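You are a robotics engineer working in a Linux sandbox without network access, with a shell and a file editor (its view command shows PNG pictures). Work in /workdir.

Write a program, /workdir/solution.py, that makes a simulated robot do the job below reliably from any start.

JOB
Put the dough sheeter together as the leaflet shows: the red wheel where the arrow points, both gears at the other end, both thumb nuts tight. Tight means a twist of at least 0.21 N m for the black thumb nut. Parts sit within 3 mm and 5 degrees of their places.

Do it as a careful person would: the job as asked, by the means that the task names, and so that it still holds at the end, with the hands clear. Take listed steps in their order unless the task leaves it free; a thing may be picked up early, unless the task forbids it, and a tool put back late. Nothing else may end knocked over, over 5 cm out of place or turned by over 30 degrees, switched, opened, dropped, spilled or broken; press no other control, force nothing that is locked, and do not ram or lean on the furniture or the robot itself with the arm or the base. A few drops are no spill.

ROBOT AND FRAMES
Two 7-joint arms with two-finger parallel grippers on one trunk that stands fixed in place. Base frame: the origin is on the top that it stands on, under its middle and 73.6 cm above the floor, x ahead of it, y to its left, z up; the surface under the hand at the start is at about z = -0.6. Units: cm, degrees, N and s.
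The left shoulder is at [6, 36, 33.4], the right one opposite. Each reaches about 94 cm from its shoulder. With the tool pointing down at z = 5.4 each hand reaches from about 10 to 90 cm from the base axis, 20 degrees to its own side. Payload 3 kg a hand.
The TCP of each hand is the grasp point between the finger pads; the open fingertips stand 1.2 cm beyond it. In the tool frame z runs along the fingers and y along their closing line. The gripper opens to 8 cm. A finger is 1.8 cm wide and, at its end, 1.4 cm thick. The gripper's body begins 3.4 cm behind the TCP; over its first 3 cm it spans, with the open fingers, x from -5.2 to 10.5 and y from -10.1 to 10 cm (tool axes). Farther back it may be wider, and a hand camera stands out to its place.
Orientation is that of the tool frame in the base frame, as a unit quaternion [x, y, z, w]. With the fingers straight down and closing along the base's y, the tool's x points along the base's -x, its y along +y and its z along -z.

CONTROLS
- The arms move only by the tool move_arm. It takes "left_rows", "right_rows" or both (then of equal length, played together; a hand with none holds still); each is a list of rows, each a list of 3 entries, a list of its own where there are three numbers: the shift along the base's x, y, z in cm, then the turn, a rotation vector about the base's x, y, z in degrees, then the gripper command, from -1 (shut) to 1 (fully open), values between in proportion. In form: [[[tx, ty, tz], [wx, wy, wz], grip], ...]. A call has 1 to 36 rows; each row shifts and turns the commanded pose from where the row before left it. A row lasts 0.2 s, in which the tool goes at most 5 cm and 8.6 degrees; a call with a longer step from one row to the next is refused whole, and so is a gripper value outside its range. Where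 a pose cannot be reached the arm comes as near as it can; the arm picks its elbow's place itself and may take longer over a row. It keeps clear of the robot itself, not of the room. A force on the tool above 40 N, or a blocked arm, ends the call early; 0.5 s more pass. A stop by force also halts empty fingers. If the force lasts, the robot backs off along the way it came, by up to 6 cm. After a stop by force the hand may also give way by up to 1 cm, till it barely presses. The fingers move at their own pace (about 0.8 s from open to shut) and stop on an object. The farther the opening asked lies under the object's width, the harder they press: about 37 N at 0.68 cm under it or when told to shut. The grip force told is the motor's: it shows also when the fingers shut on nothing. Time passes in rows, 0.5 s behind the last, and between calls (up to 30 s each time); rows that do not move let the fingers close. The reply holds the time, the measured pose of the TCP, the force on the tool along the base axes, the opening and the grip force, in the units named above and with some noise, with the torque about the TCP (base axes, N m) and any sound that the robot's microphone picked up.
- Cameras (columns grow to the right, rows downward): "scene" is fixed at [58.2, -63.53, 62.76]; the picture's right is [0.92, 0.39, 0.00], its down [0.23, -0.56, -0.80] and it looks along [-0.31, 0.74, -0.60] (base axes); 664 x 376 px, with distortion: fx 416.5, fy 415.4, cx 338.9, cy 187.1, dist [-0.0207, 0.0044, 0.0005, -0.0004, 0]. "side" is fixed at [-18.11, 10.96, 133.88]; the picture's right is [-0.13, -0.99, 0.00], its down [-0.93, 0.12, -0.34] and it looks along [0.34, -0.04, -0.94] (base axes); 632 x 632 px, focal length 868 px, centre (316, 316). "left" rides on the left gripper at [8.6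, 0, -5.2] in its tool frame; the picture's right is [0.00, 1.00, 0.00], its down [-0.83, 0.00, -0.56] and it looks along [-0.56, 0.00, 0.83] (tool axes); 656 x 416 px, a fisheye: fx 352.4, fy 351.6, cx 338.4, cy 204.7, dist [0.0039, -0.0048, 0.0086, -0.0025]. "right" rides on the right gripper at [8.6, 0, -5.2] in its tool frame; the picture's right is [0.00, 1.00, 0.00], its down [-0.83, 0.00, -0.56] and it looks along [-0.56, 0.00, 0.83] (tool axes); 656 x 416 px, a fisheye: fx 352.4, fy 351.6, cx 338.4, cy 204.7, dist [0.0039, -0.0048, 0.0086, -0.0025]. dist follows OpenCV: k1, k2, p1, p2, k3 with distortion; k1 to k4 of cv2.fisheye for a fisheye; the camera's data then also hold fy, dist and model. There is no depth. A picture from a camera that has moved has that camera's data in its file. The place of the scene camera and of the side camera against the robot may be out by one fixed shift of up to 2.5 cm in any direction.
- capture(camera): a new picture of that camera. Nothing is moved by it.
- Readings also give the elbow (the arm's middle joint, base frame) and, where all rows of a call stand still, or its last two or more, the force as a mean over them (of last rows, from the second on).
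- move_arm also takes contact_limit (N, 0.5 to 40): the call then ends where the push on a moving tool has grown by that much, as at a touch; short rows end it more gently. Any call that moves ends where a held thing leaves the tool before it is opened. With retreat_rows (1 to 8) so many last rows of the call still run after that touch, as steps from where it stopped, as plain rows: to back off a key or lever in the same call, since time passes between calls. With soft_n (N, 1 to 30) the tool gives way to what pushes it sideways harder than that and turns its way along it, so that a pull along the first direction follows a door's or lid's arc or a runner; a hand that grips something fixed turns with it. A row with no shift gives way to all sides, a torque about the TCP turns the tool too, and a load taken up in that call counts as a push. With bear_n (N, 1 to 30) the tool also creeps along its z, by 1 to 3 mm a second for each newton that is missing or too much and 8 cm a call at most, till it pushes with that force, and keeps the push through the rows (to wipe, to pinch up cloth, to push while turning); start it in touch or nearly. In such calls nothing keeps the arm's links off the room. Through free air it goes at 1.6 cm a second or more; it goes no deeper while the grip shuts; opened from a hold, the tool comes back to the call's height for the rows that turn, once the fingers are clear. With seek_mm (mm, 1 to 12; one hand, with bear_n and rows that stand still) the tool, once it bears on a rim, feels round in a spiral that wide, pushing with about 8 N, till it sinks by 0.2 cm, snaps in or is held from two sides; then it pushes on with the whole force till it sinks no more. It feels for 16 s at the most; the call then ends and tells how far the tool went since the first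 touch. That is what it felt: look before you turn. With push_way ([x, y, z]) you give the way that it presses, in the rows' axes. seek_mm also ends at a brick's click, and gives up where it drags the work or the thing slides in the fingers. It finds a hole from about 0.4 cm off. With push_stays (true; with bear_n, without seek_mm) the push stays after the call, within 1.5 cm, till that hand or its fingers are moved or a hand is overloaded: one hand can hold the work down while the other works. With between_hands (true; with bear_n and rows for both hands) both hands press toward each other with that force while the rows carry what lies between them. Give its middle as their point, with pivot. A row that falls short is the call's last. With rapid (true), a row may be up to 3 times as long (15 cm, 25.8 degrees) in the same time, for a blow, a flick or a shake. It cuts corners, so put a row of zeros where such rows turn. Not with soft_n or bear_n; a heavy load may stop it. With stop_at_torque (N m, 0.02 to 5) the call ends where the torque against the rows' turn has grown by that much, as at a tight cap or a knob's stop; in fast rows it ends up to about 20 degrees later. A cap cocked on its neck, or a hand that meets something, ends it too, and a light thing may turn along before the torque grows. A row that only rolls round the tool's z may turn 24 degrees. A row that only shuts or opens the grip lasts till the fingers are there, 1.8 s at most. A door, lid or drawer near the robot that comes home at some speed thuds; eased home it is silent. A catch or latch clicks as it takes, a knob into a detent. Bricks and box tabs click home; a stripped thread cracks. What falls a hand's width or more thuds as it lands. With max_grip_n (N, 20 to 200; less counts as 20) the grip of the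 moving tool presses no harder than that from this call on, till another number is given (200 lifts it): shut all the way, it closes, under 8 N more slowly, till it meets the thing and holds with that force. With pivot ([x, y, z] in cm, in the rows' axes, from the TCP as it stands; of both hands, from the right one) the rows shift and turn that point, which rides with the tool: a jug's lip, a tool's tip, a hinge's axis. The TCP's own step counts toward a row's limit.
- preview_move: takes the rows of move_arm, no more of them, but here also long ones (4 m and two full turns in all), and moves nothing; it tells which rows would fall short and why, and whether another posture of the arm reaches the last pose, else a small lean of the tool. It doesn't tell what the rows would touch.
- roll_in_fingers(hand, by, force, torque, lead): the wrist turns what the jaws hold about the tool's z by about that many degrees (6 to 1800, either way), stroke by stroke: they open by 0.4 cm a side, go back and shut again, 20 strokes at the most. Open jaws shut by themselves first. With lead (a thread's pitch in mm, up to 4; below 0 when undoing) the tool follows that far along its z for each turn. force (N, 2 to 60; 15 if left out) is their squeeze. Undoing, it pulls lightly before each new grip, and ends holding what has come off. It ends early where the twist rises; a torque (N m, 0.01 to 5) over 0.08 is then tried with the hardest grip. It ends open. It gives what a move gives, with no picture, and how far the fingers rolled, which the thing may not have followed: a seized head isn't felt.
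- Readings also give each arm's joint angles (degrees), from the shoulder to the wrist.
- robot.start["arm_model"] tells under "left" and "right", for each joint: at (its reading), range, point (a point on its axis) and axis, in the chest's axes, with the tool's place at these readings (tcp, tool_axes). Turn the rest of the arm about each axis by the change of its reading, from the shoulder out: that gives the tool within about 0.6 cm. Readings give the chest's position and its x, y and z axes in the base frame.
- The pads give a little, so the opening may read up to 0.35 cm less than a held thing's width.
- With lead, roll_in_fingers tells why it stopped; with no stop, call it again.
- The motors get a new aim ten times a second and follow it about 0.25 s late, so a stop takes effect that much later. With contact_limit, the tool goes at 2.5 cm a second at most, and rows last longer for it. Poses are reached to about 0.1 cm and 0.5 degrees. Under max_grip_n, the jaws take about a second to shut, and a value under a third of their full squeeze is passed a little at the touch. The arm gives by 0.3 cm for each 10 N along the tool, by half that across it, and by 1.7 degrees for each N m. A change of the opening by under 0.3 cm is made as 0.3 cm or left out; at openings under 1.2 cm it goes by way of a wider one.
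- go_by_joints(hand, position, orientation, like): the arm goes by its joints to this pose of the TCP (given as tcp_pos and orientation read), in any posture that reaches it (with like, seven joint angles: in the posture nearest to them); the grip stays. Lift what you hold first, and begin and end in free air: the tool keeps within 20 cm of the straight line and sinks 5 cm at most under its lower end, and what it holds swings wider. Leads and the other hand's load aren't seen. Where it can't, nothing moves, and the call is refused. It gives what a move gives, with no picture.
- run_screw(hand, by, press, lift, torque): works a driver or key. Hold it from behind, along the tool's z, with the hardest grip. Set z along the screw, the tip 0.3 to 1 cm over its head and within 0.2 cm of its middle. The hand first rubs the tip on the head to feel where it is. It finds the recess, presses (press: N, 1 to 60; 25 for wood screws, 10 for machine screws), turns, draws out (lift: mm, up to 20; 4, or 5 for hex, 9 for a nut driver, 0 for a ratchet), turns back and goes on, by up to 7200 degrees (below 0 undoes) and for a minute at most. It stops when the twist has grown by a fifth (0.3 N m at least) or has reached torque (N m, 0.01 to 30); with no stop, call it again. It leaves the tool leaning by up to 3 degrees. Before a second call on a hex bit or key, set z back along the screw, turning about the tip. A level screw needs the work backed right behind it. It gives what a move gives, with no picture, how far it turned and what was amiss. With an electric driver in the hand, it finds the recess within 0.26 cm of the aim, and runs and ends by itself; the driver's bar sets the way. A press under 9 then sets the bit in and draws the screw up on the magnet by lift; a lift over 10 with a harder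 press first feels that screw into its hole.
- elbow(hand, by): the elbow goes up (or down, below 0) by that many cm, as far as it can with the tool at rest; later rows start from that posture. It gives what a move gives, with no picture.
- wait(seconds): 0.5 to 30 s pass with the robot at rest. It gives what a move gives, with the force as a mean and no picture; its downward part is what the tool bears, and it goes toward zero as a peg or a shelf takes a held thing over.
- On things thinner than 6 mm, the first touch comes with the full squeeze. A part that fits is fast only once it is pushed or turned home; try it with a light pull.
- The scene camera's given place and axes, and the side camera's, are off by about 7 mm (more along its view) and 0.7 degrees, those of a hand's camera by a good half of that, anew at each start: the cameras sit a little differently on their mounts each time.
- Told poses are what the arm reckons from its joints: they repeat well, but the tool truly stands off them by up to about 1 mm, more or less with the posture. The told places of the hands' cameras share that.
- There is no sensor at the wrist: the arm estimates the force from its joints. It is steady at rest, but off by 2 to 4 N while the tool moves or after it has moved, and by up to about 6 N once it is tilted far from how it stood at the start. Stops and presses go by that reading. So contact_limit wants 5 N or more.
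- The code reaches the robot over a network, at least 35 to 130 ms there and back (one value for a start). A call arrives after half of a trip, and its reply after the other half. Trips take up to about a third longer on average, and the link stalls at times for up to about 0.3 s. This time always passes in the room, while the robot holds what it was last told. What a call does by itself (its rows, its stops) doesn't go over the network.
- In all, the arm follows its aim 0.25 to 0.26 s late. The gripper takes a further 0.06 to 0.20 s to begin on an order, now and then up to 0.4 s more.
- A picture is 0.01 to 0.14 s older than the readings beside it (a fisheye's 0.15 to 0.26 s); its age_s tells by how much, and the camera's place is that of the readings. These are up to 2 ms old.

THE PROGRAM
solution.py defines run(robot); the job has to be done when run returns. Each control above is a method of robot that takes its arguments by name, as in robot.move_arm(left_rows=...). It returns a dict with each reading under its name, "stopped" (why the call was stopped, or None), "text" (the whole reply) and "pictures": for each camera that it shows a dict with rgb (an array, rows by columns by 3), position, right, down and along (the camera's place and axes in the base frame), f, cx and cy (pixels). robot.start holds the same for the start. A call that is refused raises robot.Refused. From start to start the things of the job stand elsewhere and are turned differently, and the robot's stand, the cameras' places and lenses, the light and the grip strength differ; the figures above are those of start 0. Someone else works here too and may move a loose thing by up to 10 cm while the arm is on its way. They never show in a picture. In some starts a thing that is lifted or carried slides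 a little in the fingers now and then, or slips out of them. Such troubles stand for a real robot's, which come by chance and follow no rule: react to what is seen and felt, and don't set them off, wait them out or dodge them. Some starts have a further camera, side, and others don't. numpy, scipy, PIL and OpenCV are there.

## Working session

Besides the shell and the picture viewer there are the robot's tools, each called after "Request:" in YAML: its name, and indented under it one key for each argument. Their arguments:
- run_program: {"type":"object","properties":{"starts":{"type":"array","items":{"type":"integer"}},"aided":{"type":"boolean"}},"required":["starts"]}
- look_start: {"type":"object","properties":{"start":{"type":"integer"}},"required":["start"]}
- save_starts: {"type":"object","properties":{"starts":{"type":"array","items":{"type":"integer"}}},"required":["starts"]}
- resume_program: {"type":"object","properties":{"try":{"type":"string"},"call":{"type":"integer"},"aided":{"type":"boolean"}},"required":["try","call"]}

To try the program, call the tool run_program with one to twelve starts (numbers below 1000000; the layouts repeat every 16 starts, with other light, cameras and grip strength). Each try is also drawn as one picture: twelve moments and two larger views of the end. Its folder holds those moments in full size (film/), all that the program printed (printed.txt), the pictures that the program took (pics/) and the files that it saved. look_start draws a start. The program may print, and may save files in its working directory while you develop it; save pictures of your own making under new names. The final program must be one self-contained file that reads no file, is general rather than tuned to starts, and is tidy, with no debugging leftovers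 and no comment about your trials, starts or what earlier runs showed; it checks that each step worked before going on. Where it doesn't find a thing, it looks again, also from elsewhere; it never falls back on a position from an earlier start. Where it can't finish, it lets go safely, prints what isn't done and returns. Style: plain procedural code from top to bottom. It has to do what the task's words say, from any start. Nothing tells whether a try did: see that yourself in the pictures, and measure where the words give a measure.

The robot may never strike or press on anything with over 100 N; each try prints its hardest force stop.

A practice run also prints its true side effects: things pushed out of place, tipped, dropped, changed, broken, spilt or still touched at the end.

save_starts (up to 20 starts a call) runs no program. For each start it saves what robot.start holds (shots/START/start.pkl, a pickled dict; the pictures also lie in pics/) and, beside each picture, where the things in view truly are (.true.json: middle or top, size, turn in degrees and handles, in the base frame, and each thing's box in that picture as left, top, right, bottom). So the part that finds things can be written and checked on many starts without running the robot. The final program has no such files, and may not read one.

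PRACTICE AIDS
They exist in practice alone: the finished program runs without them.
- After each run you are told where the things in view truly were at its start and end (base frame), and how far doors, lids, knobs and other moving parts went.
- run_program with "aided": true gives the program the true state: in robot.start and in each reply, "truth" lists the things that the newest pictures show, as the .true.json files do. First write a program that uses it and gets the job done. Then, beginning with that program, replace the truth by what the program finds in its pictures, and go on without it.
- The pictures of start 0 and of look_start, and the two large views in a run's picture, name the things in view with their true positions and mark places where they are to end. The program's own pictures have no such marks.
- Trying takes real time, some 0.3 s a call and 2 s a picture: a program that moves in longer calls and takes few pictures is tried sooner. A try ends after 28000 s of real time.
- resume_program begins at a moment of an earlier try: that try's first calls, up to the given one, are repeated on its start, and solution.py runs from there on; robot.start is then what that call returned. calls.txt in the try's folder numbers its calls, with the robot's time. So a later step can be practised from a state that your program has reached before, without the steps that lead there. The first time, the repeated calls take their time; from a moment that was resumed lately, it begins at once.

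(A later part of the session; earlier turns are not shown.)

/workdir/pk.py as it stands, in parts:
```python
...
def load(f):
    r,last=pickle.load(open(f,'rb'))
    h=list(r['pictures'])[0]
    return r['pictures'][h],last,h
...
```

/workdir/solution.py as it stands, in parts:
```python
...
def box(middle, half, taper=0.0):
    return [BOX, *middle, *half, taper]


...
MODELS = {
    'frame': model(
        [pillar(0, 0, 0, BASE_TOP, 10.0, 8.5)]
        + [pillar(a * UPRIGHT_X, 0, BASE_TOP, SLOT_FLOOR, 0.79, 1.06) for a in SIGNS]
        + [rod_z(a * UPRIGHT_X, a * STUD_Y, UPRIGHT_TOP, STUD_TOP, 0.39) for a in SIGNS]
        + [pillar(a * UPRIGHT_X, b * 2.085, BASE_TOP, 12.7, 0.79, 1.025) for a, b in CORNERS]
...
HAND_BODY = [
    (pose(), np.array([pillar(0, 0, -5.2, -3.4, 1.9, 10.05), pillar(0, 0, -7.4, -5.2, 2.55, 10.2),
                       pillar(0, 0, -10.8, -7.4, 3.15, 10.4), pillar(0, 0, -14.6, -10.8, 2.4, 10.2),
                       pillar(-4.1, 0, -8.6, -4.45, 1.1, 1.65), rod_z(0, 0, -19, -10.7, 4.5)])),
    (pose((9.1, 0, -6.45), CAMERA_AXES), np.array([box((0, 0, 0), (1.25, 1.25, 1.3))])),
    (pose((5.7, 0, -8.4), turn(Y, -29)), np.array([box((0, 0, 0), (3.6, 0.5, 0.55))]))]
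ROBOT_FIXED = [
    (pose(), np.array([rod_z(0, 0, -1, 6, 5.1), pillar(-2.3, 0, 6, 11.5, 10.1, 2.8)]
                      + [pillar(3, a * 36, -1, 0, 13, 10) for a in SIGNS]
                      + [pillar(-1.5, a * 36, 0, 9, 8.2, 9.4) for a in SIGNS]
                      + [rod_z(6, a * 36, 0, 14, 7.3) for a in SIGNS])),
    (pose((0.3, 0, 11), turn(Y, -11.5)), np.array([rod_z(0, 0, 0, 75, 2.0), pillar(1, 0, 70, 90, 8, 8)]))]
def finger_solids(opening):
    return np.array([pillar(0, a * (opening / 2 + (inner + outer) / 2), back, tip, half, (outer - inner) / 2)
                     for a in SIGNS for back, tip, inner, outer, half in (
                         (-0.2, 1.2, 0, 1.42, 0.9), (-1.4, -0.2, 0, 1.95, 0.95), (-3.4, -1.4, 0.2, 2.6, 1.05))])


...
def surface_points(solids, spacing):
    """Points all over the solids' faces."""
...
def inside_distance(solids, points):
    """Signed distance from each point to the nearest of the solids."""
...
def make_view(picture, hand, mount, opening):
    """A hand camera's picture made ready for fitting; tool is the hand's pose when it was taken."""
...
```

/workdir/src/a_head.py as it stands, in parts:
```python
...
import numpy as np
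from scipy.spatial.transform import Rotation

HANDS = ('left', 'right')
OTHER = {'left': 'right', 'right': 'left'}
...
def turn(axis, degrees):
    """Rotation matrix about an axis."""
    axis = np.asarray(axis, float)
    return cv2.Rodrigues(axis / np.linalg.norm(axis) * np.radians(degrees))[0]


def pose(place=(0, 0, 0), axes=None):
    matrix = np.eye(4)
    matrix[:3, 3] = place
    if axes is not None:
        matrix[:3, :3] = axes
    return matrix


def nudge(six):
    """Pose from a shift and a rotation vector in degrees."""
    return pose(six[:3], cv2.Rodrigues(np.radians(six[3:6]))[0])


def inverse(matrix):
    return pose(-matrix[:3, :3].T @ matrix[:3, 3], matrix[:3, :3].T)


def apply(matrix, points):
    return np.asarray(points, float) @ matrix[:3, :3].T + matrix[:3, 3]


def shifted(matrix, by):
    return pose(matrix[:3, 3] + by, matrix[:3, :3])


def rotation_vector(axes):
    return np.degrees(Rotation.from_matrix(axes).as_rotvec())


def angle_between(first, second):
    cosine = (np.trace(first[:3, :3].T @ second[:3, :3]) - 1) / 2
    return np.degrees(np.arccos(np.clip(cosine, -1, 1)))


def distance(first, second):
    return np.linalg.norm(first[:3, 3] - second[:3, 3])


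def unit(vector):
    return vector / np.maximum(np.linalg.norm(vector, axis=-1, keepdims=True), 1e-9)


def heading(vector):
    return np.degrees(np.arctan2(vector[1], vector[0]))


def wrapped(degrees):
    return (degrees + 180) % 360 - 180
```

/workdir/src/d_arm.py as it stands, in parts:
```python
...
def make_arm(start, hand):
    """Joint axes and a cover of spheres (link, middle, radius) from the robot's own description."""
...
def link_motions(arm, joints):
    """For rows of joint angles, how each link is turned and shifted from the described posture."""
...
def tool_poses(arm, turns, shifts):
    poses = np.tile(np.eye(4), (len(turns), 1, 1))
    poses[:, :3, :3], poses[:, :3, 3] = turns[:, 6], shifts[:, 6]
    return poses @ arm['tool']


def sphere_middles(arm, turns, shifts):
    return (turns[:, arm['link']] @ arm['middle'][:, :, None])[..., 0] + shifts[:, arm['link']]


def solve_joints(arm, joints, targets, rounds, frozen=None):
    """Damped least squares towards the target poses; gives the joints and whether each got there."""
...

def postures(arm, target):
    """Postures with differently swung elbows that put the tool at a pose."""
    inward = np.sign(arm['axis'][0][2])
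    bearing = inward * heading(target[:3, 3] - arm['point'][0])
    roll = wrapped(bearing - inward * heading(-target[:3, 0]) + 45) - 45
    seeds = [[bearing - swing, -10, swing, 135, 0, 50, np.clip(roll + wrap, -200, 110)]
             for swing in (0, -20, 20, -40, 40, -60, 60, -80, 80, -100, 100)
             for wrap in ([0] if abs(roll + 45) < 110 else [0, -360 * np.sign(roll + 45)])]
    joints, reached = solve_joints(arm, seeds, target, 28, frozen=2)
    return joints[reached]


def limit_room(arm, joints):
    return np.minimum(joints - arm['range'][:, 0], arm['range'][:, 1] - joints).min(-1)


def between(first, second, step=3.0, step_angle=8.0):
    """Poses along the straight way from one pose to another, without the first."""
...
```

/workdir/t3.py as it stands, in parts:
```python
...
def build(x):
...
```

Request:
run_program:
  starts: [0]

```text
start 0: the program ran to its end; ended at 55 s after 36 calls; force stops 0; side effects: none; picture: runs/006_start0/film.png
truly, at the start (base frame, cm): wheel roller middle [13.4, -9.2, 2.4], turned 93.0 degrees; plain roller middle [33.8, -24.1, 4.4], turned -96.0 degrees; brass block middle [41.0, 18.8, 1.6], turned 91.0 degrees; brass block middle [27.7, 6.9, 1.3], turned -144.0 degrees; brass block middle [18.6, 8.8, 0.5], turned 43.0 degrees; brass block middle [35.3, -3.7, 1.3], turned 33.0 degrees; green bridge middle [39.4, 32.2, 2.7], turned 90.0 degrees; white feed plate middle [46.4, -2.6, 0.6], turned 83.0 degrees; white feed plate middle [44.2, -19.1, 0.6], turned -78.0 degrees; black thumb nut middle [3.6, 21.1, 0.2], turned 140.0 degrees; black thumb nut middle [28.9, 19.2, 1.2], turned -11.0 degrees; leaflet middle [60.9, -2.7, 12.3], turned -91.0 degrees; sheeter parts board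 middle [33.7, 29.1, 0.4], turned -82.0 degrees
truly, at the end (base frame, cm): wheel roller middle [13.4, -9.2, 2.4], turned 93.0 degrees; plain roller middle [33.8, -24.1, 4.4], turned -96.0 degrees; brass block middle [41.0, 18.8, 1.6], turned 91.0 degrees; brass block middle [27.7, 6.9, 1.3], turned -144.0 degrees; brass block middle [18.6, 8.8, 0.5], turned 43.0 degrees; brass block middle [35.3, -3.7, 1.3], turned 33.0 degrees; green bridge middle [39.4, 32.2, 2.7], turned 90.0 degrees; white feed plate middle [46.4, -2.6, 0.6], turned 83.0 degrees; white feed plate middle [44.2, -19.1, 0.6], turned -78.0 degrees; black thumb nut middle [3.6, 21.1, 0.2], turned 140.0 degrees; black thumb nut middle [28.9, 19.2, 1.2], turned -11.0 degrees; leaflet middle [60.9, -2.7, 12.3], turned -91.0 degrees; roller rest middle [29.2, -24.3, 2.0], turned -96.0 degrees; sheeter parts board middle [33.7, 29.1, 0.4], turned -82.0 degrees
.0, 0.4, 0.4] [-0.343, 0.939, 0.004, 0.003]
mv 1 [[0, 0, 0], [-0.3, 0, 0], 1] [46.78 -1.75 23.03] [-0.234  0.117 40.133] 45.1 [0.3, 0.3, 0.7] [-0.343, 0.939, -0.002, -0.001]
mv 3 [[0, 0, 0], [0, 0, 8], 1] [46.81 -1.78 23.01] [-0.241  0.121 64.108] 46.3 [-0.3, 0.8, 0.3] [-0.531, 0.848, -0.002, -0.001]
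mv 1 [[0, 0, 0], [0, 0, 0], 1] [46.8  -1.77 23.01] [-0.242  0.121 63.913] 47.1 [-0.3, 0.8, 0.3] [-0.529, 0.848, -0.002, -0.001]
mv 5 [[0, 0, 0], [0, 0, 0], 1] [46.8  -1.77 23.02] [-0.242  0.121 63.913] 48.6 [-0.3, 0.8, 0.3] [-0.529, 0.848, -0.002, -0.001]
mv 6 [[0, 0, 0], [0, 0, -8], 1] [46.78 -1.76 23.  ] [-0.117  0.117 39.986] 50.4 [-0.5, 0.7, -1.0] [-0.342, 0.94, -0.001, -0.001]
mv 1 [[0, 0, 0], [0, 0, 0], 1] [46.79 -1.76 23.  ] [-0.117  0.117 39.986] 51.2 [-0.5, 0.5, -1.0] [-0.342, 0.94, -0.001, -0.001]
mv 10 [[0, 0, -0.4], [0, 0, 0], 1] [46.83 -1.74 19.04] [-0.117  0.117 39.986] 53.8 [-1.2, -0.2, 1.1] [-0.342, 0.94, -0.001, -0.001]
clock: 53.8
left_tcp_pos: [51.48, 35.97, 59.37]
left_orientation: [0.0, 0.992, 0.001, 0.129]
left_wrist_force: [-0.1, 0.3, 0.1]
left_moment: [-0.09, 0.14, 0.12]
left_gripper_width: 7.99
left_grasp_force: 0.0
left_joint angles: [-1.6, -25.0, 1.2, 109.9, 0.5, 80.3, -0.4]
left_elbow: [0.21, 35.7, 65.49]
right_tcp_pos: [46.83, -1.74, 19.04]
right_orientation: [-0.342, 0.94, -0.001, -0.001]
right_wrist_force: [-1.2, -0.2, 1.1]
right_moment: [0.13, -0.09, 0.01]
right_gripper_width: 7.99
right_grasp_force: 0.0
right_joint angles: [29.3, 9.3, 10.8, 129.9, -2.7, 41.2, 2.0]
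right_elbow: [16.69, -28.31, 63.3]
right joints allow a turn about the tool's z of: [120.0, -210.0]
chest position: [-0.02, -0.0, 33.4]
chest axes: [[1.0, 0.0, 0.0], [0.0, 1.0, 0.0], [0.0, 0.0, 1.0]]
clock: 55.4
left_tcp_pos: [51.48, 35.97, 59.37]
left_orientation: [0.0, 0.992, 0.001, 0.129]
left_wrist_force: [-0.1, 0.4, 0.2]
left_mean force: [-0.11, 0.31, 0.15]
left_moment: [-0.09, 0.14, 0.12]
left_gripper_width: 7.99
left_grasp_force: 0.1
left_joint angles: [-1.6, -25.0, 1.2, 109.9, 0.5, 80.3, -0.4]
left_elbow: [0.21, 35.7, 65.49]
right_tcp_pos: [46.83, -1.74, 19.06]
right_orientation: [-0.342, 0.94, -0.001, -0.001]
right_wrist_force: [-1.2, -0.1, 1.0]
right_mean force: [-1.18, -0.14, 1.04]
right_moment: [0.13, -0.09, 0.01]
right_gripper_width: 7.99
right_grasp_force: 0.0
right_joint angles: [29.3, 9.2, 10.8, 129.9, -2.7, 41.2, 1.9]
right_elbow: [16.59, -28.3, 63.32]
chest position: [-0.02, -0.0, 33.4]
chest axes: [[1.0, 0.0, 0.0], [0.0, 1.0, 0.0], [0.0, 0.0, 1.0]]
```

```bash
cd /workdir && head -90 runs/006_start0/printed.txt | cut -c1-220; python3 -c "
import pickle
s=pickle.load(open('shots/0/start.pkl','rb'))
print({k:v for k,v in s['pictures']['left'].items() if k!='rgb'})
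r,l=pickle.load(open('runs/003_start0/fr3.pkl','rb'))
print({k:v for k,v in list(r['pictures'].values())[0].items() if k!='rgb'})
"
```

```text
[[-164.  -99. -164.    6. -164.  -33. -209.]
 [ 164.   99.  164.  174.  164.  179.  119.]] [[-164.  -99. -164.    6. -164.  -33. -209.]
 [ 164.   99.  164.  174.  164.  179.  119.]]
go [  0 -25   0 110   0  80   0] -> [-1.6  0.   1.2 -0.1  0.5  0.3 -0.4] err [-0.023 -0.046  0.036] 0.29 clock 1.5 real 0.81 [51.493 36.006 59.374] None
clock: 1.5
left_tcp_pos: [51.47, 35.96, 59.41]
left_orientation: [0.0, 0.992, 0.002, 0.129]
left_wrist_force: [0.1, 0.9, -0.1]
left_moment: [-0.17, 0.2, 0.03]
left_gripper_width: 7.99
left_grasp_force: 0.1
left_joint angles: [-1.6, -25.0, 1.2, 109.9, 0.5, 80.3, -0.4]
left_elbow: [0.09, 35.71, 65.5]
right_tcp_pos: [61.26, -12.5, 40.58]
right_orientation: [0.0, 1.0, 0.0, 0.0]
right_wrist_force: [0.0, 0.0, 0.0]
right_moment: [0.01, 0.0, 0.03]
right_gripper_width: 7.99
right_grasp_force: 0.1
right_joint angles: [18.7, 7.0, 4.7, 98.7, -0.6, 74.3, 23.5]
right_elbow: [17.19, -31.49, 63.8]
chest position: [-0.02, -0.0, 33.4]
chest axes: [[1.0, 0.0001, 0.0], [-0.0001, 1.0, 0.0], [0.0, 0.0, 1.0]]
go [  0 -25   0 110   0  80   0] -> [ 0.3 -0.1 -0.2  0.  -0.2  0.   0. ] err [-0.055  0.002  0.038] 0.13 clock 3.4 real 0.95 [ 51.495 -36.002  59.372] None
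go [ 30 -10   0 125   0  50  30] -> [-2.   0.1  2.1 -0.2 -0.1  0.3  0.2] err [ 0.015  0.06  -0.002] 0.39 clock 5.0 real 0.8 [53.425 -8.61  39.482] None
go [ 60 -10 -30 125   0  50  30] -> [-3.4  0.3  3.3  0.1  0.4 -0.1 -0.3] err [ 0.005 -0.034 -0.051] 0.26 clock 6.6 real 0.99 [53.565 -8.596 38.201] None
go [  0 -15  40 125   0  50 -60] -> [ 0.1 -0.1  0.   0.2  0.  -0.3 -0.1] err [-0.005  0.032 -0.023] 0.24 clock 9.5 real 1.35 [47.595 -0.642 40.903] None
go [ 30 -10   0 125  30  70 100] -> [-1.2  0.1  1.1 -0.1  0.3  0.2 -0.4] err [ 0.06  -0.018  0.004] 0.29 clock 14.1 real 2.0 [44.15  -4.472 37.806] None
go [  30  -10    0  125  -30   30 -180] -> [ 2.6  0.  -2.5 -0.1 -0.6  0.2  0.3] err [0.004 0.02  0.047] 0.24 clock 21.4 real 3.15 [58.766 -7.1   45.623] None
go [ 40   0   0 125   0  55   0] -> [-10.4   0.   10.4  -0.1  -0.1   0.2   0. ] err [-0.003  0.002  0.02 ] 0.17 clock 26.5 real 2.15 [46.763 -1.782 29.03 ] None
mv 1 [[0, 0, 0], [0, 0, 0], 1] [46.77 -1.81 29.03] [-0.117  0.117 40.133] 27.4 [0.2, -0.1, 0.9] [-0.343, 0.939, -0.001, -0.001]
mv 1 [[0, 0, 0], [0, 0, 0], 1] [46.77 -1.81 29.04] [-0.117  0.117 40.133] 28.1 [0.2, 0.0, 0.8] [-0.343, 0.939, -0.001, -0.001]
mv 5 [[0, 0, 0], [0, 0, 0], 1] [46.77 -1.81 29.04] [-0.117  0.117 40.133] 29.7 [0.2, -0.1, 0.8] [-0.343, 0.939, -0.001, -0.001]
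mv 3 [[0, 0, -2], [0, 0, 0], 1] [46.79 -1.75 23.02] [-0.117  0.117 40.133] 30.9 [-0.9, 0.1, 0.4] [-0.343, 0.939, -0.001, -0.001]
mv 1 [[0, 0, 0], [0, 0, 0], 1] [46.77 -1.77 23.01] [-0.117  0.117 40.133] 31.7 [-0.8, 0.1, 0.6] [-0.343, 0.939, -0.001, -0.001]
mv 5 [[0, 0, 0], [0, 0, 0], 1] [46.77 -1.77 23.01] [-0.117  0.117 40.133] 33.3 [-0.8, 0.2, 0.5] [-0.343, 0.939, -0.001, -0.001]
mv 1 [[0.05, 0, 0], [0, 0, 0], 1] [46.77 -1.77 23.01] [-0.117  0.117 40.133] 34.1 [-0.9, 0.2, 0.6] [-0.343, 0.939, -0.001, -0.001]
mv 1 [[0.05, 0, 0], [0, 0, 0], 1] [46.87 -1.75 23.  ] [-0.117  0.117 40.133] 34.9 [-1.0, 0.0, 1.0] [-0.343, 0.939, -0.001, -0.001]
mv 1 [[0.05, 0, 0], [0, 0, 0], 1] [46.87 -1.75 23.01] [-0.117  0.117 40.133] 35.7 [-1.1, 0.0, 0.9] [-0.343, 0.939, -0.001, -0.001]
mv 1 [[-0.05, 0, 0], [0, 0, 0], 1] [46.87 -1.75 23.01] [-0.117  0.117 40.133] 36.4 [-1.0, 0.0, 1.0] [-0.343, 0.939, -0.001, -0.001]
mv 1 [[-0.05, 0, 0], [0, 0, 0], 1] [46.78 -1.8  22.99] [-0.117  0.117 40.133] 37.2 [-0.9, 0.1, 1.0] [-0.343, 0.939, -0.001, -0.001]
mv 1 [[0, 0.1, 0], [0, 0, 0], 1] [46.83 -1.64 23.03] [-0.117  0.117 40.133] 38.0 [-0.4, 0.1, 1.0] [-0.343, 0.939, -0.001, -0.001]
mv 1 [[0, -0.1, 0], [0, 0, 0], 1] [46.77 -1.76 22.99] [-0.117  0.    40.133] 38.8 [0.0, 0.2, 0.3] [-0.343, 0.939, -0.001, 0.0]
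mv 1 [[0, 0, 0], [0, 0, 0.3], 1] [46.77 -1.75 22.98] [-0.117  0.117 40.133] 39.6 [0.0, 0.2, 0.2] [-0.343, 0.939, -0.001, -0.001]
mv 1 [[0, 0, 0], [0, 0, 0.3], 1] [46.77 -1.75 22.98] [-0.117  0.117 40.602] 40.4 [-0.1, 0.4, 0.1] [-0.347, 0.938, -0.001, -0.001]
mv 1 [[0, 0, 0], [0, 0, -0.3], 1] [46.77 -1.75 22.98] [-0.117  0.117 40.602] 41.2 [-0.2, 0.4, 0.2] [-0.347, 0.938, -0.001, -0.001]
mv 1 [[0, 0, 0], [0, 0, -0.3], 1] [46.77 -1.75 22.97] [-0.117  0.117 40.133] 42.0 [-0.1, 0.8, 0.3] [-0.343, 0.939, -0.001, -0.001]
mv 1 [[0, 0, 0], [0.3, 0, 0], 1] [46.77 -1.76 22.96] [ 0.351  0.117 40.133] 42.7 [0.0, 0.8, 0.2] [-0.343, 0.939, 0.003, -0.001]
mv 1 [[0, 0, 0], [0.3, 0, 0], 1] [46.75 -1.77 22.97] [ 0.468 -0.351 40.132] 43.5 [0.1, 0.5, 0.3] [-0.343, 0.939, 0.004, 0.003]
mv 1 [[0, 0, 0], [-0.3, 0, 0], 1] [46.76 -1.77 22.97] [ 0.468 -0.351 40.132] 44.3 [0.0, 0.4, 0.4] [-0.343, 0.939, 0.004, 0.003]
mv 1 [[0, 0, 0], [-0.3, 0, 0], 1] [46.78 -1.75 23.03] [-0.234  0.117 40.133] 45.1 [0.3, 0.3, 0.7] [-0.343, 0.939, -0.002, -0.001]
mv 3 [[0, 0, 0], [0, 0, 8], 1] [46.81 -1.78 23.01] [-0.241  0.121 64.108] 46.3 [-0.3, 0.8, 0.3] [-0.531, 0.848, -0.002, -0.001]
mv 1 [[0, 0, 0], [0, 0, 0], 1] [46.8  -1.77 23.01] [-0.242  0.121 63.913] 47.1 [-0.3, 0.8, 0.3] [-0.529, 0.848, -0.002, -0.001]
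mv 5 [[0, 0, 0], [0, 0, 0], 1] [46.8  -1.77 23.02] [-0.242  0.121 63.913] 48.6 [-0.3, 0.8, 0.3] [-0.529, 0.848, -0.002, -0.001]
mv 6 [[0, 0, 0], [0, 0, -8], 1] [46.78 -1.76 23.  ] [-0.117  0.117 39.986] 50.4 [-0.5, 0.7, -1.0] [-0.342, 0.94, -0.001, -0.001]
mv 1 [[0, 0, 0], [0, 0, 0], 1] [46.79 -1.76 23.  ] [-0.117  0.117 39.986] 51.2 [-0.5, 0.5, -1.0] [-0.342, 0.94, -0.001, -0.001]
mv 10 [[0, 0, -0.4], [0, 0, 0], 1] [46.83 -1.74 19.04] [-0.117  0.117 39.986] 53.8 [-1.2, -0.2, 1.1] [-0.342, 0.94, -0.001, -0.001]
clock: 53.8
left_tcp_pos: [51.48, 35.97, 59.37]
left_orientation: [0.0, 0.992, 0.001, 0.129]
left_wrist_force: [-0.1, 0.3, 0.1]
left_moment: [-0.09, 0.14, 0.12]
left_gripper_width: 7.99
left_grasp_force: 0.0
left_joint angles: [-1.6, -25.0, 1.2, 109.9, 0.5, 80.3, -0.4]
left_elbow: [0.21, 35.7, 65.49]
right_tcp_pos: [46.83, -1.74, 19.04]
right_orientation: [-0.342, 0.94, -0.001, -0.001]
right_wrist_force: [-1.2, -0.2, 1.1]
right_moment: [0.13, -0.09, 0.01]
right_gripper_width: 7.99
right_grasp_force: 0.0
right_joint angles: [29.3, 9.3, 10.8, 129.9, -2.7, 41.2, 2.0]
right_elbow: [16.69, -28.31, 63.3]
right joints allow a turn about the tool's z of: [120.0, -210.0]
chest position: [-0.02, -0.0, 33.4]
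chest axes: [[1.0, 0.0, 0.0], [0.0, 1.0, 0.0], [0.0, 0.0, 1.0]]
clock: 55.4
left_tcp_pos: [51.48, 35.97, 59.37]
left_orientation: [0.0, 0.992, 0.001, 0.129]
left_wrist_force: [-0.1, 0.4, 0.2]
left_mean force: [-0.11, 0.31, 0.15]
left_moment: [-0.09, 0.14, 0.12]
left_gripper_width: 7.99
left_grasp_force: 0.1
left_joint angles: [-1.6, -25.0, 1.2, 109.9, 0.5, 80.3, -0.4]
left_elbow: [0.21, 35.7, 65.49]
right_tcp_pos: [46.83, -1.74, 19.06]
right_orientation: [-0.342, 0.94, -0.001, -0.001]
right_wrist_force: [-1.2, -0.1, 1.0]
{'position': array([43.1 , 37.08, 38.51]), 'right': array([-6.e-04,  1.e+00, -0.e+00]), 'down': array([8.267e-01, 4.000e-04, 5.627e-01]), 'along': array([ 5.627e-01,  3.000e-04, -8.267e-01]), 'f': 352.4, 'cx': 338.4, 'cy': 204.7, 'fy': 351.6, 'dist': array([ 0.0039, -0.0048,  0.0086, -0.0025]), 'model': 'fisheye', 'age_s': 0.184}
{'position': array([26.62, 14.33, 24.18]), 'right': array([ 0.7049,  0.7093, -0.0023]), 'down': array([ 0.5862, -0.5808,  0.5649]), 'along': array([ 0.3993, -0.3995, -0.8251]), 'f': 352.4, 'cx': 338.4, 'cy': 204.7, 'fy': 351.6, 'dist': array([ 0.0039, -0.0048,  0.0086, -0.0025]), 'model': 'fisheye', 'age_s': 0.196}
```

```bash
cd /workdir && cat > src/e_motion.py <<'EOF'


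# ---------------------------------------------------------------- clearances

WAY_MARGIN = 2.0
JOINT_WEIGHTS = np.array([1, 1, 1, 1, 0.6, 0.6, 0.3])
PARKED = np.array([0, -25, 0, 110, 0, 80, 0.0])


def make_thing(kind, at, scale, shape=None):
    return {'kind': kind, 'model': shape or MODELS[kind], 'pose': at, 'scale': scale, 'placed': False}


def model_points(shape):
    if 'points' not in shape:
        shape['points'] = surface_points(shape['solids'], shape['spacing'] * 1.2)
    return shape['points']


def thing_points(thing, at=None):
    return apply(thing['pose'] if at is None else at, model_points(thing['model']) * thing['scale'])


def thinned(points, spacing):
    return points[np.unique(np.round(points / spacing), axis=0, return_index=True)[1]]


def group_points(group, spacing):
    return thinned(np.concatenate([apply(at, surface_points(solids, spacing)) for at, solids in group]), spacing / 2)


def tool_now(job, hand):
    reply = job['reply']
    return pose(reply[hand + '_tcp_pos'], Rotation.from_quat(reply[hand + '_orientation']).as_matrix())


def joints_now(job, hand):
    return np.array(job['reply'][hand + '_joint angles'], float)


def opening_now(job, hand):
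    return job['reply'][hand + '_gripper_width']


def held_by(job, hand):
    return job['held'] if job['held'] and job['held']['hand'] == hand else None


def hand_cover(job, hand):
    """Coarse points on a hand and on what it holds, in the tool's axes."""
    points = [job['hand points'], surface_points(finger_solids(opening_now(job, hand)), 2.5)]
    held = held_by(job, hand)
    if held:
        points.append(thinned(thing_points(held['thing'], held['seat']), 1.2))
    return np.concatenate(points)


def lying_things(job, without=()):
    gone = [*without, job['held']['thing']] if job['held'] else without
    return [thing for thing in job['things'] if not any(thing is other for other in gone)]


def surroundings(job, hand, without=()):
    """Points on all that an arm has to keep clear of."""
    other = OTHER[hand]
    arm = job['arms'][other]
    middles = sphere_middles(arm, *link_motions(arm, joints_now(job, other)[None]))[0]
    ball = unit(surface_points(np.array([box((0, 0, 0), (1, 1, 1))]), 0.7))
    points = np.concatenate([job['robot points'], apply(tool_now(job, other), hand_cover(job, other)),
                             (middles[:, None] + arm['radius'][:, None, None] * ball).reshape(-1, 3)]
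                            + [thing_points(thing) for thing in lying_things(job, without)])
    return {'points': points, 'tree': cKDTree(points, balanced_tree=False), 'cover': hand_cover(job, hand)}


def wall_room(job, points):
    """How far points are from the table and the walls."""
    return (job['bounds'][:, 3] - points @ job['bounds'][:, :3].T).min(-1)


def arm_room(job, hand, joints, scene, with_hand=True):
    """For rows of joint angles, the least gap to the surroundings and to the arm's own foot."""
    arm = job['arms'][hand]
    turns, shifts = link_motions(arm, joints)
    middles, radii, link = sphere_middles(arm, turns, shifts), arm['radius'], arm['link']
    gaps = np.minimum(scene['tree'].query(middles[:, link > 0], distance_upper_bound=14)[0],
                      wall_room(job, middles[:, link > 0])) - radii[link > 0]
    tools = tool_poses(arm, turns, shifts)
    cover = scene['cover'] @ tools[:, :3, :3].transpose(0, 2, 1) + tools[:, None, :3, 3]
    room = np.minimum(gaps.min(1), 6)
    for row in range(len(joints)):
        wrist = cdist(middles[row, link >= 4], middles[row, link <= 1]) - radii[link >= 4, None] - radii[link <= 1]
        own = cdist(cover[row], middles[row, link <= 3]) - radii[link <= 3]
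        room[row] = min(room[row], wrist.min() + 1, own.min())
    if with_hand:
        gaps = np.minimum(scene['tree'].query(cover, distance_upper_bound=7)[0] - 0.6, wall_room(job, cover))
        room = np.minimum(room, gaps.min(1))
    return room


def hand_room(points, opening, cap=1.5):
    """The least gap between a hand and points in its tool's axes."""
    points = points[(np.abs(points - (2.7, 0, -9)) < np.array([8.3, 10.4, 10.3]) + cap).all(1)]
    room = cap
    for at, solids in HAND_BODY + [(pose(), finger_solids(opening))]:
        local = apply(inverse(at), points)
        low, high = (solids[:, 1:4] - solids[:, 4:7]).min(0), (solids[:, 1:4] + solids[:, 4:7]).max(0)
        local = local[((local > low - room) & (local < high + room)).all(1)]
        if len(local):
            room = min(room, inside_distance(solids, local).min())
        if room < 0:
            break
    return room


# ---------------------------------------------------------------- moving

def take_reply(job, hand, reply, aim):
    """Keeps a move's readings and the pose that the arm now aims at; tells whether it went through."""
    job['reply'] = reply
    now = tool_now(job, hand)
    through = not reply['stopped'] and distance(now, aim) < 0.7 and angle_between(now, aim) < 3
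    job['aim'][hand] = aim if through else now
    return through


def rows_to(job, hand, targets, step=4.0):
    rows, last = [], job['aim'][hand]
    for target in targets:
        for stage in between(last, target, step):
            swing = rotation_vector(stage[:3, :3] @ last[:3, :3].T)
            rows.append([(stage[:3, 3] - last[:3, 3]).tolist(), swing.tolist(), job['grip'][hand]])
            last = stage
    return rows


def glide(job, hand, *targets, step=4.0, **options):
    """Moves the tool in straight lines; tells whether it got there."""
    rows = rows_to(job, hand, targets, step)
    for first in range(0, len(rows), 36):
        part, aim = rows[first:first + 36], job['aim'][hand]
        for shift, swing, _ in part:
            aim = pose(aim[:3, 3] + shift, nudge(np.r_[shift, swing])[:3, :3] @ aim[:3, :3])
        if not take_reply(job, hand, job['robot'].move_arm(**{hand + '_rows': part}, **options), aim):
            return False
    return True


def set_opening(job, hand, opening, **options):
    job['grip'][hand] = float(np.clip(opening / 4 - 1, -1, 1))
    glide(job, hand, job['aim'][hand], **options)


def follow(arm, joints, targets):
    """The postures that an arm takes along a straight way of its tool, or None."""
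    way = []
    for target in targets:
        joints, reached = solve_joints(arm, [joints], target, 8)
        joints = joints[0]
        if not reached[0] or limit_room(arm, joints) < 1:
            return None
        way.append(joints)
    return np.array(way)


def tool_at(arm, joints):
    return tool_poses(arm, *link_motions(arm, np.array([joints], float)))[0]


def raised(arm, joints, height):
    """A posture with the tool higher up and drawn in from the room's edges."""
    at = tool_at(arm, joints)
    target = shifted(at, Z * max(3, height - at[2, 3]) + np.clip([35, 0, 0] - at[:3, 3], -4, 4) * (1, 1, 0))
    return solve_joints(arm, [joints], target, 12)[0][0]


def way_is_clear(job, hand, stations, scene):
    """Checks a way that runs straight in the joints from station to station."""
    way = np.concatenate([np.linspace(first, second, 2 + int((np.abs(second - first) * JOINT_WEIGHTS).max() / 2))
                          for first, second in zip(stations, stations[1:])])
    gone = np.r_[0, np.cumsum((np.abs(np.diff(way, axis=0)) * JOINT_WEIGHTS).max(1))]
    first, last = arm_room(job, hand, way[[0, -1]], scene)
    need = np.minimum(WAY_MARGIN, np.minimum(first + 0.08 * gone, last + 0.08 * (gone[-1] - gone))) - 0.2
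    return all((arm_room(job, hand, way[part::4], scene) >= need[part::4]).all() for part in range(min(4, len(way))))


def routes(job, hand, goal):
    """Ways to a posture, the plain ones first."""
    arm, start = job['arms'][hand], joints_now(job, hand)
    yield [start, goal]
    for height in (24, 36, 46):
        up, over = raised(arm, start, height), raised(arm, goal, height)
        yield [start, up, goal]
        yield [start, over, goal]
        yield [start, up, over, goal]
    up, over = raised(arm, start, 32), raised(arm, goal, 32)
    for spread in np.linspace(0, 40, 40):
        middle = np.r_[20, -20, 0, 120, 0, 60, (start[6] + goal[6]) / 2] + job['chance'].normal(0, 1, 7) * spread
        yield [start, up, np.clip(middle, *(arm['range'] + (5, -5)).T), over, goal]


def travel(job, hand, goal, scene):
    """Takes an arm through free air to a posture; tells whether it got there."""
    arm = job['arms'][hand]
    for stations in routes(job, hand, goal):
        if not way_is_clear(job, hand, stations, scene):
            continue
        for first, second in zip(stations, stations[1:]):
            hops = 1 + int((np.abs(second - first) * JOINT_WEIGHTS).max() / 60)
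            for joints in np.linspace(first, second, hops + 1)[1:]:
                target = tool_at(arm, joints)
                try:
                    reply = job['robot'].go_by_joints(
                        hand=hand, position=target[:3, 3].tolist(), like=joints.tolist(),
                        orientation=Rotation.from_matrix(target[:3, :3]).as_quat().tolist())
                except job['robot'].Refused as refusal:
                    debug('refused', hand, joints, refusal)
                    return False
                if not take_reply(job, hand, reply, target):
                    debug('travel stopped', hand, reply['stopped'], joints, joints_now(job, hand))
                    return False
                if np.abs(joints_now(job, hand) - joints).max() > 15:
                    debug('posture differs', joints, joints_now(job, hand))
        return True
    debug('no route', hand, joints_now(job, hand), goal)
    return False


def park(job, hand):
    if np.abs(joints_now(job, hand) - PARKED).max() < 12:
        return True
    return any(travel(job, hand, PARKED, surroundings(job, hand)) for _ in range(2))


def take_turn(job, hand):
    """Only one arm works at a time; the other waits high above its own side."""
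    if not park(job, OTHER[hand]):
        raise RuntimeError('the ' + OTHER[hand] + ' arm finds no way out')


def posture_cost(arm, joints, near):
    return ((np.abs(joints - near) * JOINT_WEIGHTS).sum(-1) * 0.3 + np.abs(joints[..., [2, 4]]).sum(-1) * 0.3
            + np.maximum(0, 15 - limit_room(arm, joints)) * 4)


def clear_postures(job, hand, targets, scene, margin, with_hand=True, count=3):
    """The handiest postures with room that put the tool at one of the targets, with the target's index."""
    arm = job['arms'][hand]
    joints, which = postures(arm, targets)
    cost = posture_cost(arm, joints, joints_now(job, hand))
    order = np.argsort(np.where(limit_room(arm, joints) > 3, cost, np.inf))[:np.sum(limit_room(arm, joints) > 3)]
    found = []
    for first in range(0, len(order), 12):
        part = order[first:first + 12]
        room = arm_room(job, hand, joints[part], scene, with_hand)
        found += [(cost[row] + 12 * max(0, 4 - gap), row) for row, gap in zip(part, room) if gap > margin]
        if len(found) >= count:
            break
    return [(joints[row], which[row]) for _, row in sorted(found)[:count]]


# ---------------------------------------------------------------- looking

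def take_view(job, hand):
    picture = job['robot'].capture(camera=hand)['pictures'][hand]
    view = make_view(picture, hand, job['told mounts'][hand], opening_now(job, hand))
    keep_view(job, view, picture)
    return view


def camera_of(job, view):
    return view['tool'] @ job['mounts'][view['hand']]


def look_from(job, hand, eye, target, scene, rolls=range(0, 360, 30)):
    """Takes a picture of a target from a place, if the arm can get its camera there."""
    along = unit(np.asarray(target, float) - eye)
    right = unit(np.cross(X + 0.01 * Y, along))
    straight = pose(eye, np.c_[right, np.cross(along, right), along])
    targets = np.array([straight @ pose(axes=turn(Z, roll)) @ inverse(job['mounts'][hand]) for roll in rolls])
    covers = scene['cover'][::3] @ targets[:, :3, :3].transpose(0, 2, 1) + targets[:, None, :3, 3]
    room = np.minimum(scene['tree'].query(covers, distance_upper_bound=4)[0], wall_room(job, covers)).min(1)
    targets = targets[(room > WAY_MARGIN) & (targets[:, 2, 2] < -0.35)]
    if len(targets):
        for joints, _ in clear_postures(job, hand, targets, scene, WAY_MARGIN, count=2):
            if travel(job, hand, joints, scene):
                return take_view(job, hand)
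    return None
EOF
python3 - <<'EOF'
import re
s=open('/workdir/src/d_arm.py').read()
old=s[s.index('def postures(arm, target):'):s.index('def limit_room')]
new='''def postures(arm, targets):
    """Postures with differently swung elbows that put the tool at the targets, with each one's target."""
    inward = np.sign(arm['axis'][0][2])
    seeds, which = [], []
    for index, target in enumerate(targets):
        bearing = inward * heading(target[:3, 3] - arm['point'][0])
        roll = wrapped(bearing - inward * heading(-target[:3, 0]) + 45) - 45
        for swing in (0, -20, 20, -40, 40, -60, 60, -80, 80, -100, 100):
            for wrap in [0] if abs(roll + 45) < 110 else [0, -360 * np.sign(roll + 45)]:
                seeds.append([bearing - swing, -10, swing, 135, 0, 50, np.clip(roll + wrap, -200, 110)])
                which.append(index)
    joints, reached = solve_joints(arm, seeds, np.array(targets)[which], 28, frozen=2)
    return joints[reached], np.array(which)[reached]


'''
s=s.replace(old,new); open('/workdir/src/d_arm.py','w').write(s)
s=open('/workdir/src/a_head.py').read()
s=s.replace("from scipy.spatial.transform import Rotation","from scipy.spatial import cKDTree\nfrom scipy.spatial.distance import cdist\nfrom scipy.spatial.transform import Rotation")
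open('/workdir/src/a_head.py','w').write(s)
EOF
cat > dbg.py <<'EOF'


import pickle as _pickle, time as _time
np.set_printoptions(precision=2, suppress=True, linewidth=200)
_T0 = _time.time()


def debug(*words):
    print('[%5.0f %5.0f]' % (_time.time() - _T0, _time.process_time()), *words)


def keep_view(job, view, picture):
    job['count'] = job.get('count', 0) + 1
    view['name'] = 'v%03d' % job['count']
    small = dict(picture)
    small['rgb'] = cv2.imencode('.png', picture['rgb'])[1]
    _pickle.dump((small, view['hand'], job['told mounts'][view['hand']], view['opening'], job['reply']['clock'],
                  {h: joints_now(job, h) for h in HANDS}), open(view['name'] + '.pkl', 'wb'))
EOF
cat > t_survey.py <<'EOF'


SURVEY = [((42, 14, 42), (30, 6, 0)), ((24, 12, 42), (36, 2, 0)), ((22, 22, 42), (13, 16, 0)),
          ((28, 38, 42), (26, 46, 0)), ((44, 38, 42), (48, 46, 0)), ((44, 22, 42), (56, 24, 0))]


def begin(robot):
    job = {'robot': robot, 'reply': robot.start, 'things': [], 'held': None, 'chance': np.random.default_rng(0),
           'arms': {hand: make_arm(robot.start, hand) for hand in HANDS}, 'grip': dict.fromkeys(HANDS, 1.0),
           'hand points': group_points(HAND_BODY, 2.2), 'robot points': group_points(ROBOT_FIXED, 1.0),
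           'bounds': np.array([[0, 0, -1, -28], [1, 0, 0, 66], [0, 1, 0, 52], [0, -1, 0, 52.0]])}
    job['aim'] = {hand: tool_now(job, hand) for hand in HANDS}
    job['told mounts'] = {}
    for hand in HANDS:
        told = make_view(robot.start['pictures'][hand], hand, pose(), 8)['tool']
        job['told mounts'][hand] = inverse(tool_now(job, hand)) @ told
    job['mounts'] = dict(job['told mounts'])
    return job


def run(robot):
    job = begin(robot)
    debug(job['told mounts'], len(job['hand points']), len(job['robot points']))
    for hand, side in (('right', -1), ('left', 1)):
        take_turn(job, hand)
        scene = surroundings(job, hand)
        for eye, target in SURVEY:
            view = look_from(job, hand, np.multiply(eye, (1, side, 1)), np.multiply(target, (1, side, 1)), scene)
            debug(hand, eye, view and view['name'], joints_now(job, hand))
EOF
cat > build.sh <<'EOF'
#!/bin/bash
# build.sh [extra files]: src/*.py + dbg.py + extras -> solution.py
cd /workdir; cat src/*.py dbg.py "$@" > solution.py; python3 -m py_compile solution.py && echo built $(wc -l < solution.py)
EOF
chmod +x build.sh; ./build.sh t_survey.py
cat > fake.py <<'EOF'
"""Kinematic stand-in for the robot, to test planning offline."""
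import pickle,sys,numpy as np,time
from scipy.spatial.transform import Rotation
class Fake:
    class Refused(Exception): pass
    def __init__(s,S,start):
        s.S=S; s.start=pickle.load(open(f'/workdir/shots/{start}/start.pkl','rb')); s.arms={h:S.make_arm(s.start,h) for h in S.HANDS}
        s.q={h:np.array(s.start[h+'_joint angles'],float) for h in S.HANDS}; s.w={h:8. for h in S.HANDS}; s.calls=0
    def reply(s):
        r={'stopped':None,'clock':0,'text':''}; s.calls+=1
        for h in s.q:
            T=s.S.tool_at(s.arms[h],s.q[h]); r[h+'_tcp_pos']=T[:3,3]; r[h+'_orientation']=Rotation.from_matrix(T[:3,:3]).as_quat(); r[h+'_joint angles']=s.q[h].copy(); r[h+'_gripper_width']=s.w[h]
        return r
    def go_by_joints(s,hand,position,orientation,like): s.q[hand]=np.array(like); return s.reply()
    def capture(s,camera): return {'pictures':{camera:s.start['pictures'][camera]}}
EOF
python3 - <<'EOF'
import sys; sys.path.insert(0,'/workdir')
import solution as S, fake
S.keep_view=lambda job,view,p: view.update(name='x')
for s in (0,7,4):
    r=fake.Fake(S,s); S.run(r); print(r.calls)
EOF
```

```text
built 819
[    0     1] {'left': array([[ 0.  , -0.83, -0.56,  8.5 ],
       [ 1.  ,  0.  ,  0.  ,  0.01],
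       [-0.  , -0.56,  0.83, -5.13],
       [ 0.  ,  0.  ,  0.  ,  1.  ]]), 'right': array([[-0.  , -0.83, -0.56,  8.61],
       [ 1.  , -0.  ,  0.  , -0.11],
       [-0.  , -0.56,  0.83, -5.09],
       [ 0.  ,  0.  ,  0.  ,  1.  ]])} 428 10279
[    0     1] right (42, 14, 42) x [ 43.65  -3.61   0.   118.85  -8.14  90.87 -51.31]
[    0     1] right (24, 12, 42) x [ 34.08 -24.26  20.   137.66   0.23  79.48  -5.44]
[    0     1] right (22, 22, 42) x [ 24.42 -31.44  20.   145.62   9.1  100.21 -28.81]
[    0     1] right (28, 38, 42) x [ -0.22 -26.02   0.   144.35  -9.18  98.95   4.44]
[    0     1] right (44, 38, 42) x [  8.78  -3.6    0.   122.65 -22.13  91.2  -13.01]
[    0     1] right (44, 22, 42) x [ 24.8   -1.39   0.   116.59 -11.55  86.12  -0.08]
[    0     1] left (42, 14, 42) x [ 46.93 -16.44   0.   132.98 -14.85  76.05 -71.23]
[    0     1] left (24, 12, 42) x [ 33.52 -24.47  20.   137.79   0.82  79.55  -5.2 ]
[    1     1] left (22, 22, 42) x [ 23.78 -31.34  20.   145.63   9.28 100.42 -28.36]
[    1     1] left (28, 38, 42) x [ -0.82 -26.27   0.   144.44  -8.9   99.     4.89]
[    1     1] left (44, 38, 42) x [  8.34  -3.57   0.   122.45 -21.72  91.37 -12.51]
[    1     1] left (44, 22, 42) x [ 24.35  -1.55   0.   116.69 -11.03  86.12   0.41]
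14
[    1     1] {'left': array([[-0.  , -0.83, -0.56,  8.51],
       [ 1.  , -0.  ,  0.  ,  0.02],
       [-0.  , -0.56,  0.83, -5.1 ],
       [ 0.  ,  0.  ,  0.  ,  1.  ]]), 'right': array([[-0.  , -0.83, -0.56,  8.58],
       [ 1.  , -0.  ,  0.  , -0.1 ],
       [-0.  , -0.56,  0.83, -5.08],
       [ 0.  ,  0.  ,  0.  ,  1.  ]])} 428 10279
[    1     1] right (42, 14, 42) x [  2.58  -4.88  40.   119.02  -5.86  90.45 -53.66]
[    1     1] right (24, 12, 42) x [ 11.01 -30.53  40.   137.52   9.67  80.46 -14.91]
[    1     1] right (22, 22, 42) x [ 11.42 -50.68  40.   150.1   13.6   97.57 -63.15]
[    1     2] right (28, 38, 42) x [-19.   -47.39  40.   157.17  -9.42  88.14 -52.95]
[    1     2] right (44, 38, 42) x [-23.52 -29.63  40.   149.14 -30.27  62.6  -61.47]
[    1     2] right (44, 22, 42) x [-15.62  -1.95  40.   116.75 -10.59  85.87  -0.97]
[    1     2] left (42, 14, 42) x [ 46.95 -16.45   0.   132.96 -14.78  76.1  -71.18]
[    1     2] left (24, 12, 42) x [ 33.53 -24.51  20.   137.8    0.88  79.53  -5.15]
[    1     2] left (22, 22, 42) x [ 23.77 -31.37  20.   145.63   9.35 100.41 -28.3 ]
[    1     2] left (28, 38, 42) x [ -0.84 -26.32   0.   144.45  -8.87  98.96   4.93]
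[    1     2] left (44, 38, 42) x [  8.33  -3.62   0.   122.48 -21.68  91.33 -12.46]
[    1     2] left (44, 22, 42) x [ 24.35  -1.6    0.   116.72 -10.99  86.07   0.47]
14
[    1     2] {'left': array([[ 0.  , -0.83, -0.56,  8.48],
       [ 1.  ,  0.  , -0.  ,  0.02],
       [ 0.  , -0.56,  0.83, -5.12],
       [ 0.  ,  0.  ,  0.  ,  1.  ]]), 'right': array([[ 0.  , -0.83, -0.56,  8.6 ],
       [ 1.  ,  0.  , -0.  , -0.08],
       [ 0.  , -0.56,  0.83, -5.07],
       [ 0.  ,  0.  ,  0.  ,  1.  ]])} 428 10279
[    2     2] right (42, 14, 42) x [ 43.59  -3.57   0.   118.77  -8.05  90.89 -51.31]
[    2     2] right (24, 12, 42) x [ 34.01 -24.33  20.   137.68   0.31  79.44  -5.47]
[    2     2] right (22, 22, 42) x [ 24.32 -31.45  20.   145.61   9.15 100.18 -28.82]
[    2     2] right (28, 38, 42) x [ -0.29 -26.08   0.   144.36  -9.16  98.91   4.43]
[    2     2] right (44, 38, 42) x [  8.72  -3.63   0.   122.63 -22.07  91.17 -13.01]
[    2     2] right (44, 22, 42) x [ 24.74  -1.45   0.   116.61 -11.5   86.06  -0.09]
[    2     2] left (42, 14, 42) x [ 46.89 -16.52   0.   133.04 -14.83  75.97 -71.28]
[    2     2] left (24, 12, 42) x [ 33.55 -24.57  20.   137.85   0.77  79.53  -5.18]
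[    2     2] left (22, 22, 42) x [ 23.78 -31.46  20.   145.66   9.25 100.41 -28.38]
[    2     2] left (28, 38, 42) x [ -0.77 -26.36   0.   144.46  -8.96  99.02   4.91]
[    2     3] left (44, 38, 42) x [  8.35  -3.67   0.   122.53 -21.79  91.32 -12.5 ]
[    2     3] left (44, 22, 42) x [ 24.38  -1.64   0.   116.77 -11.11  86.08   0.45]
14
```

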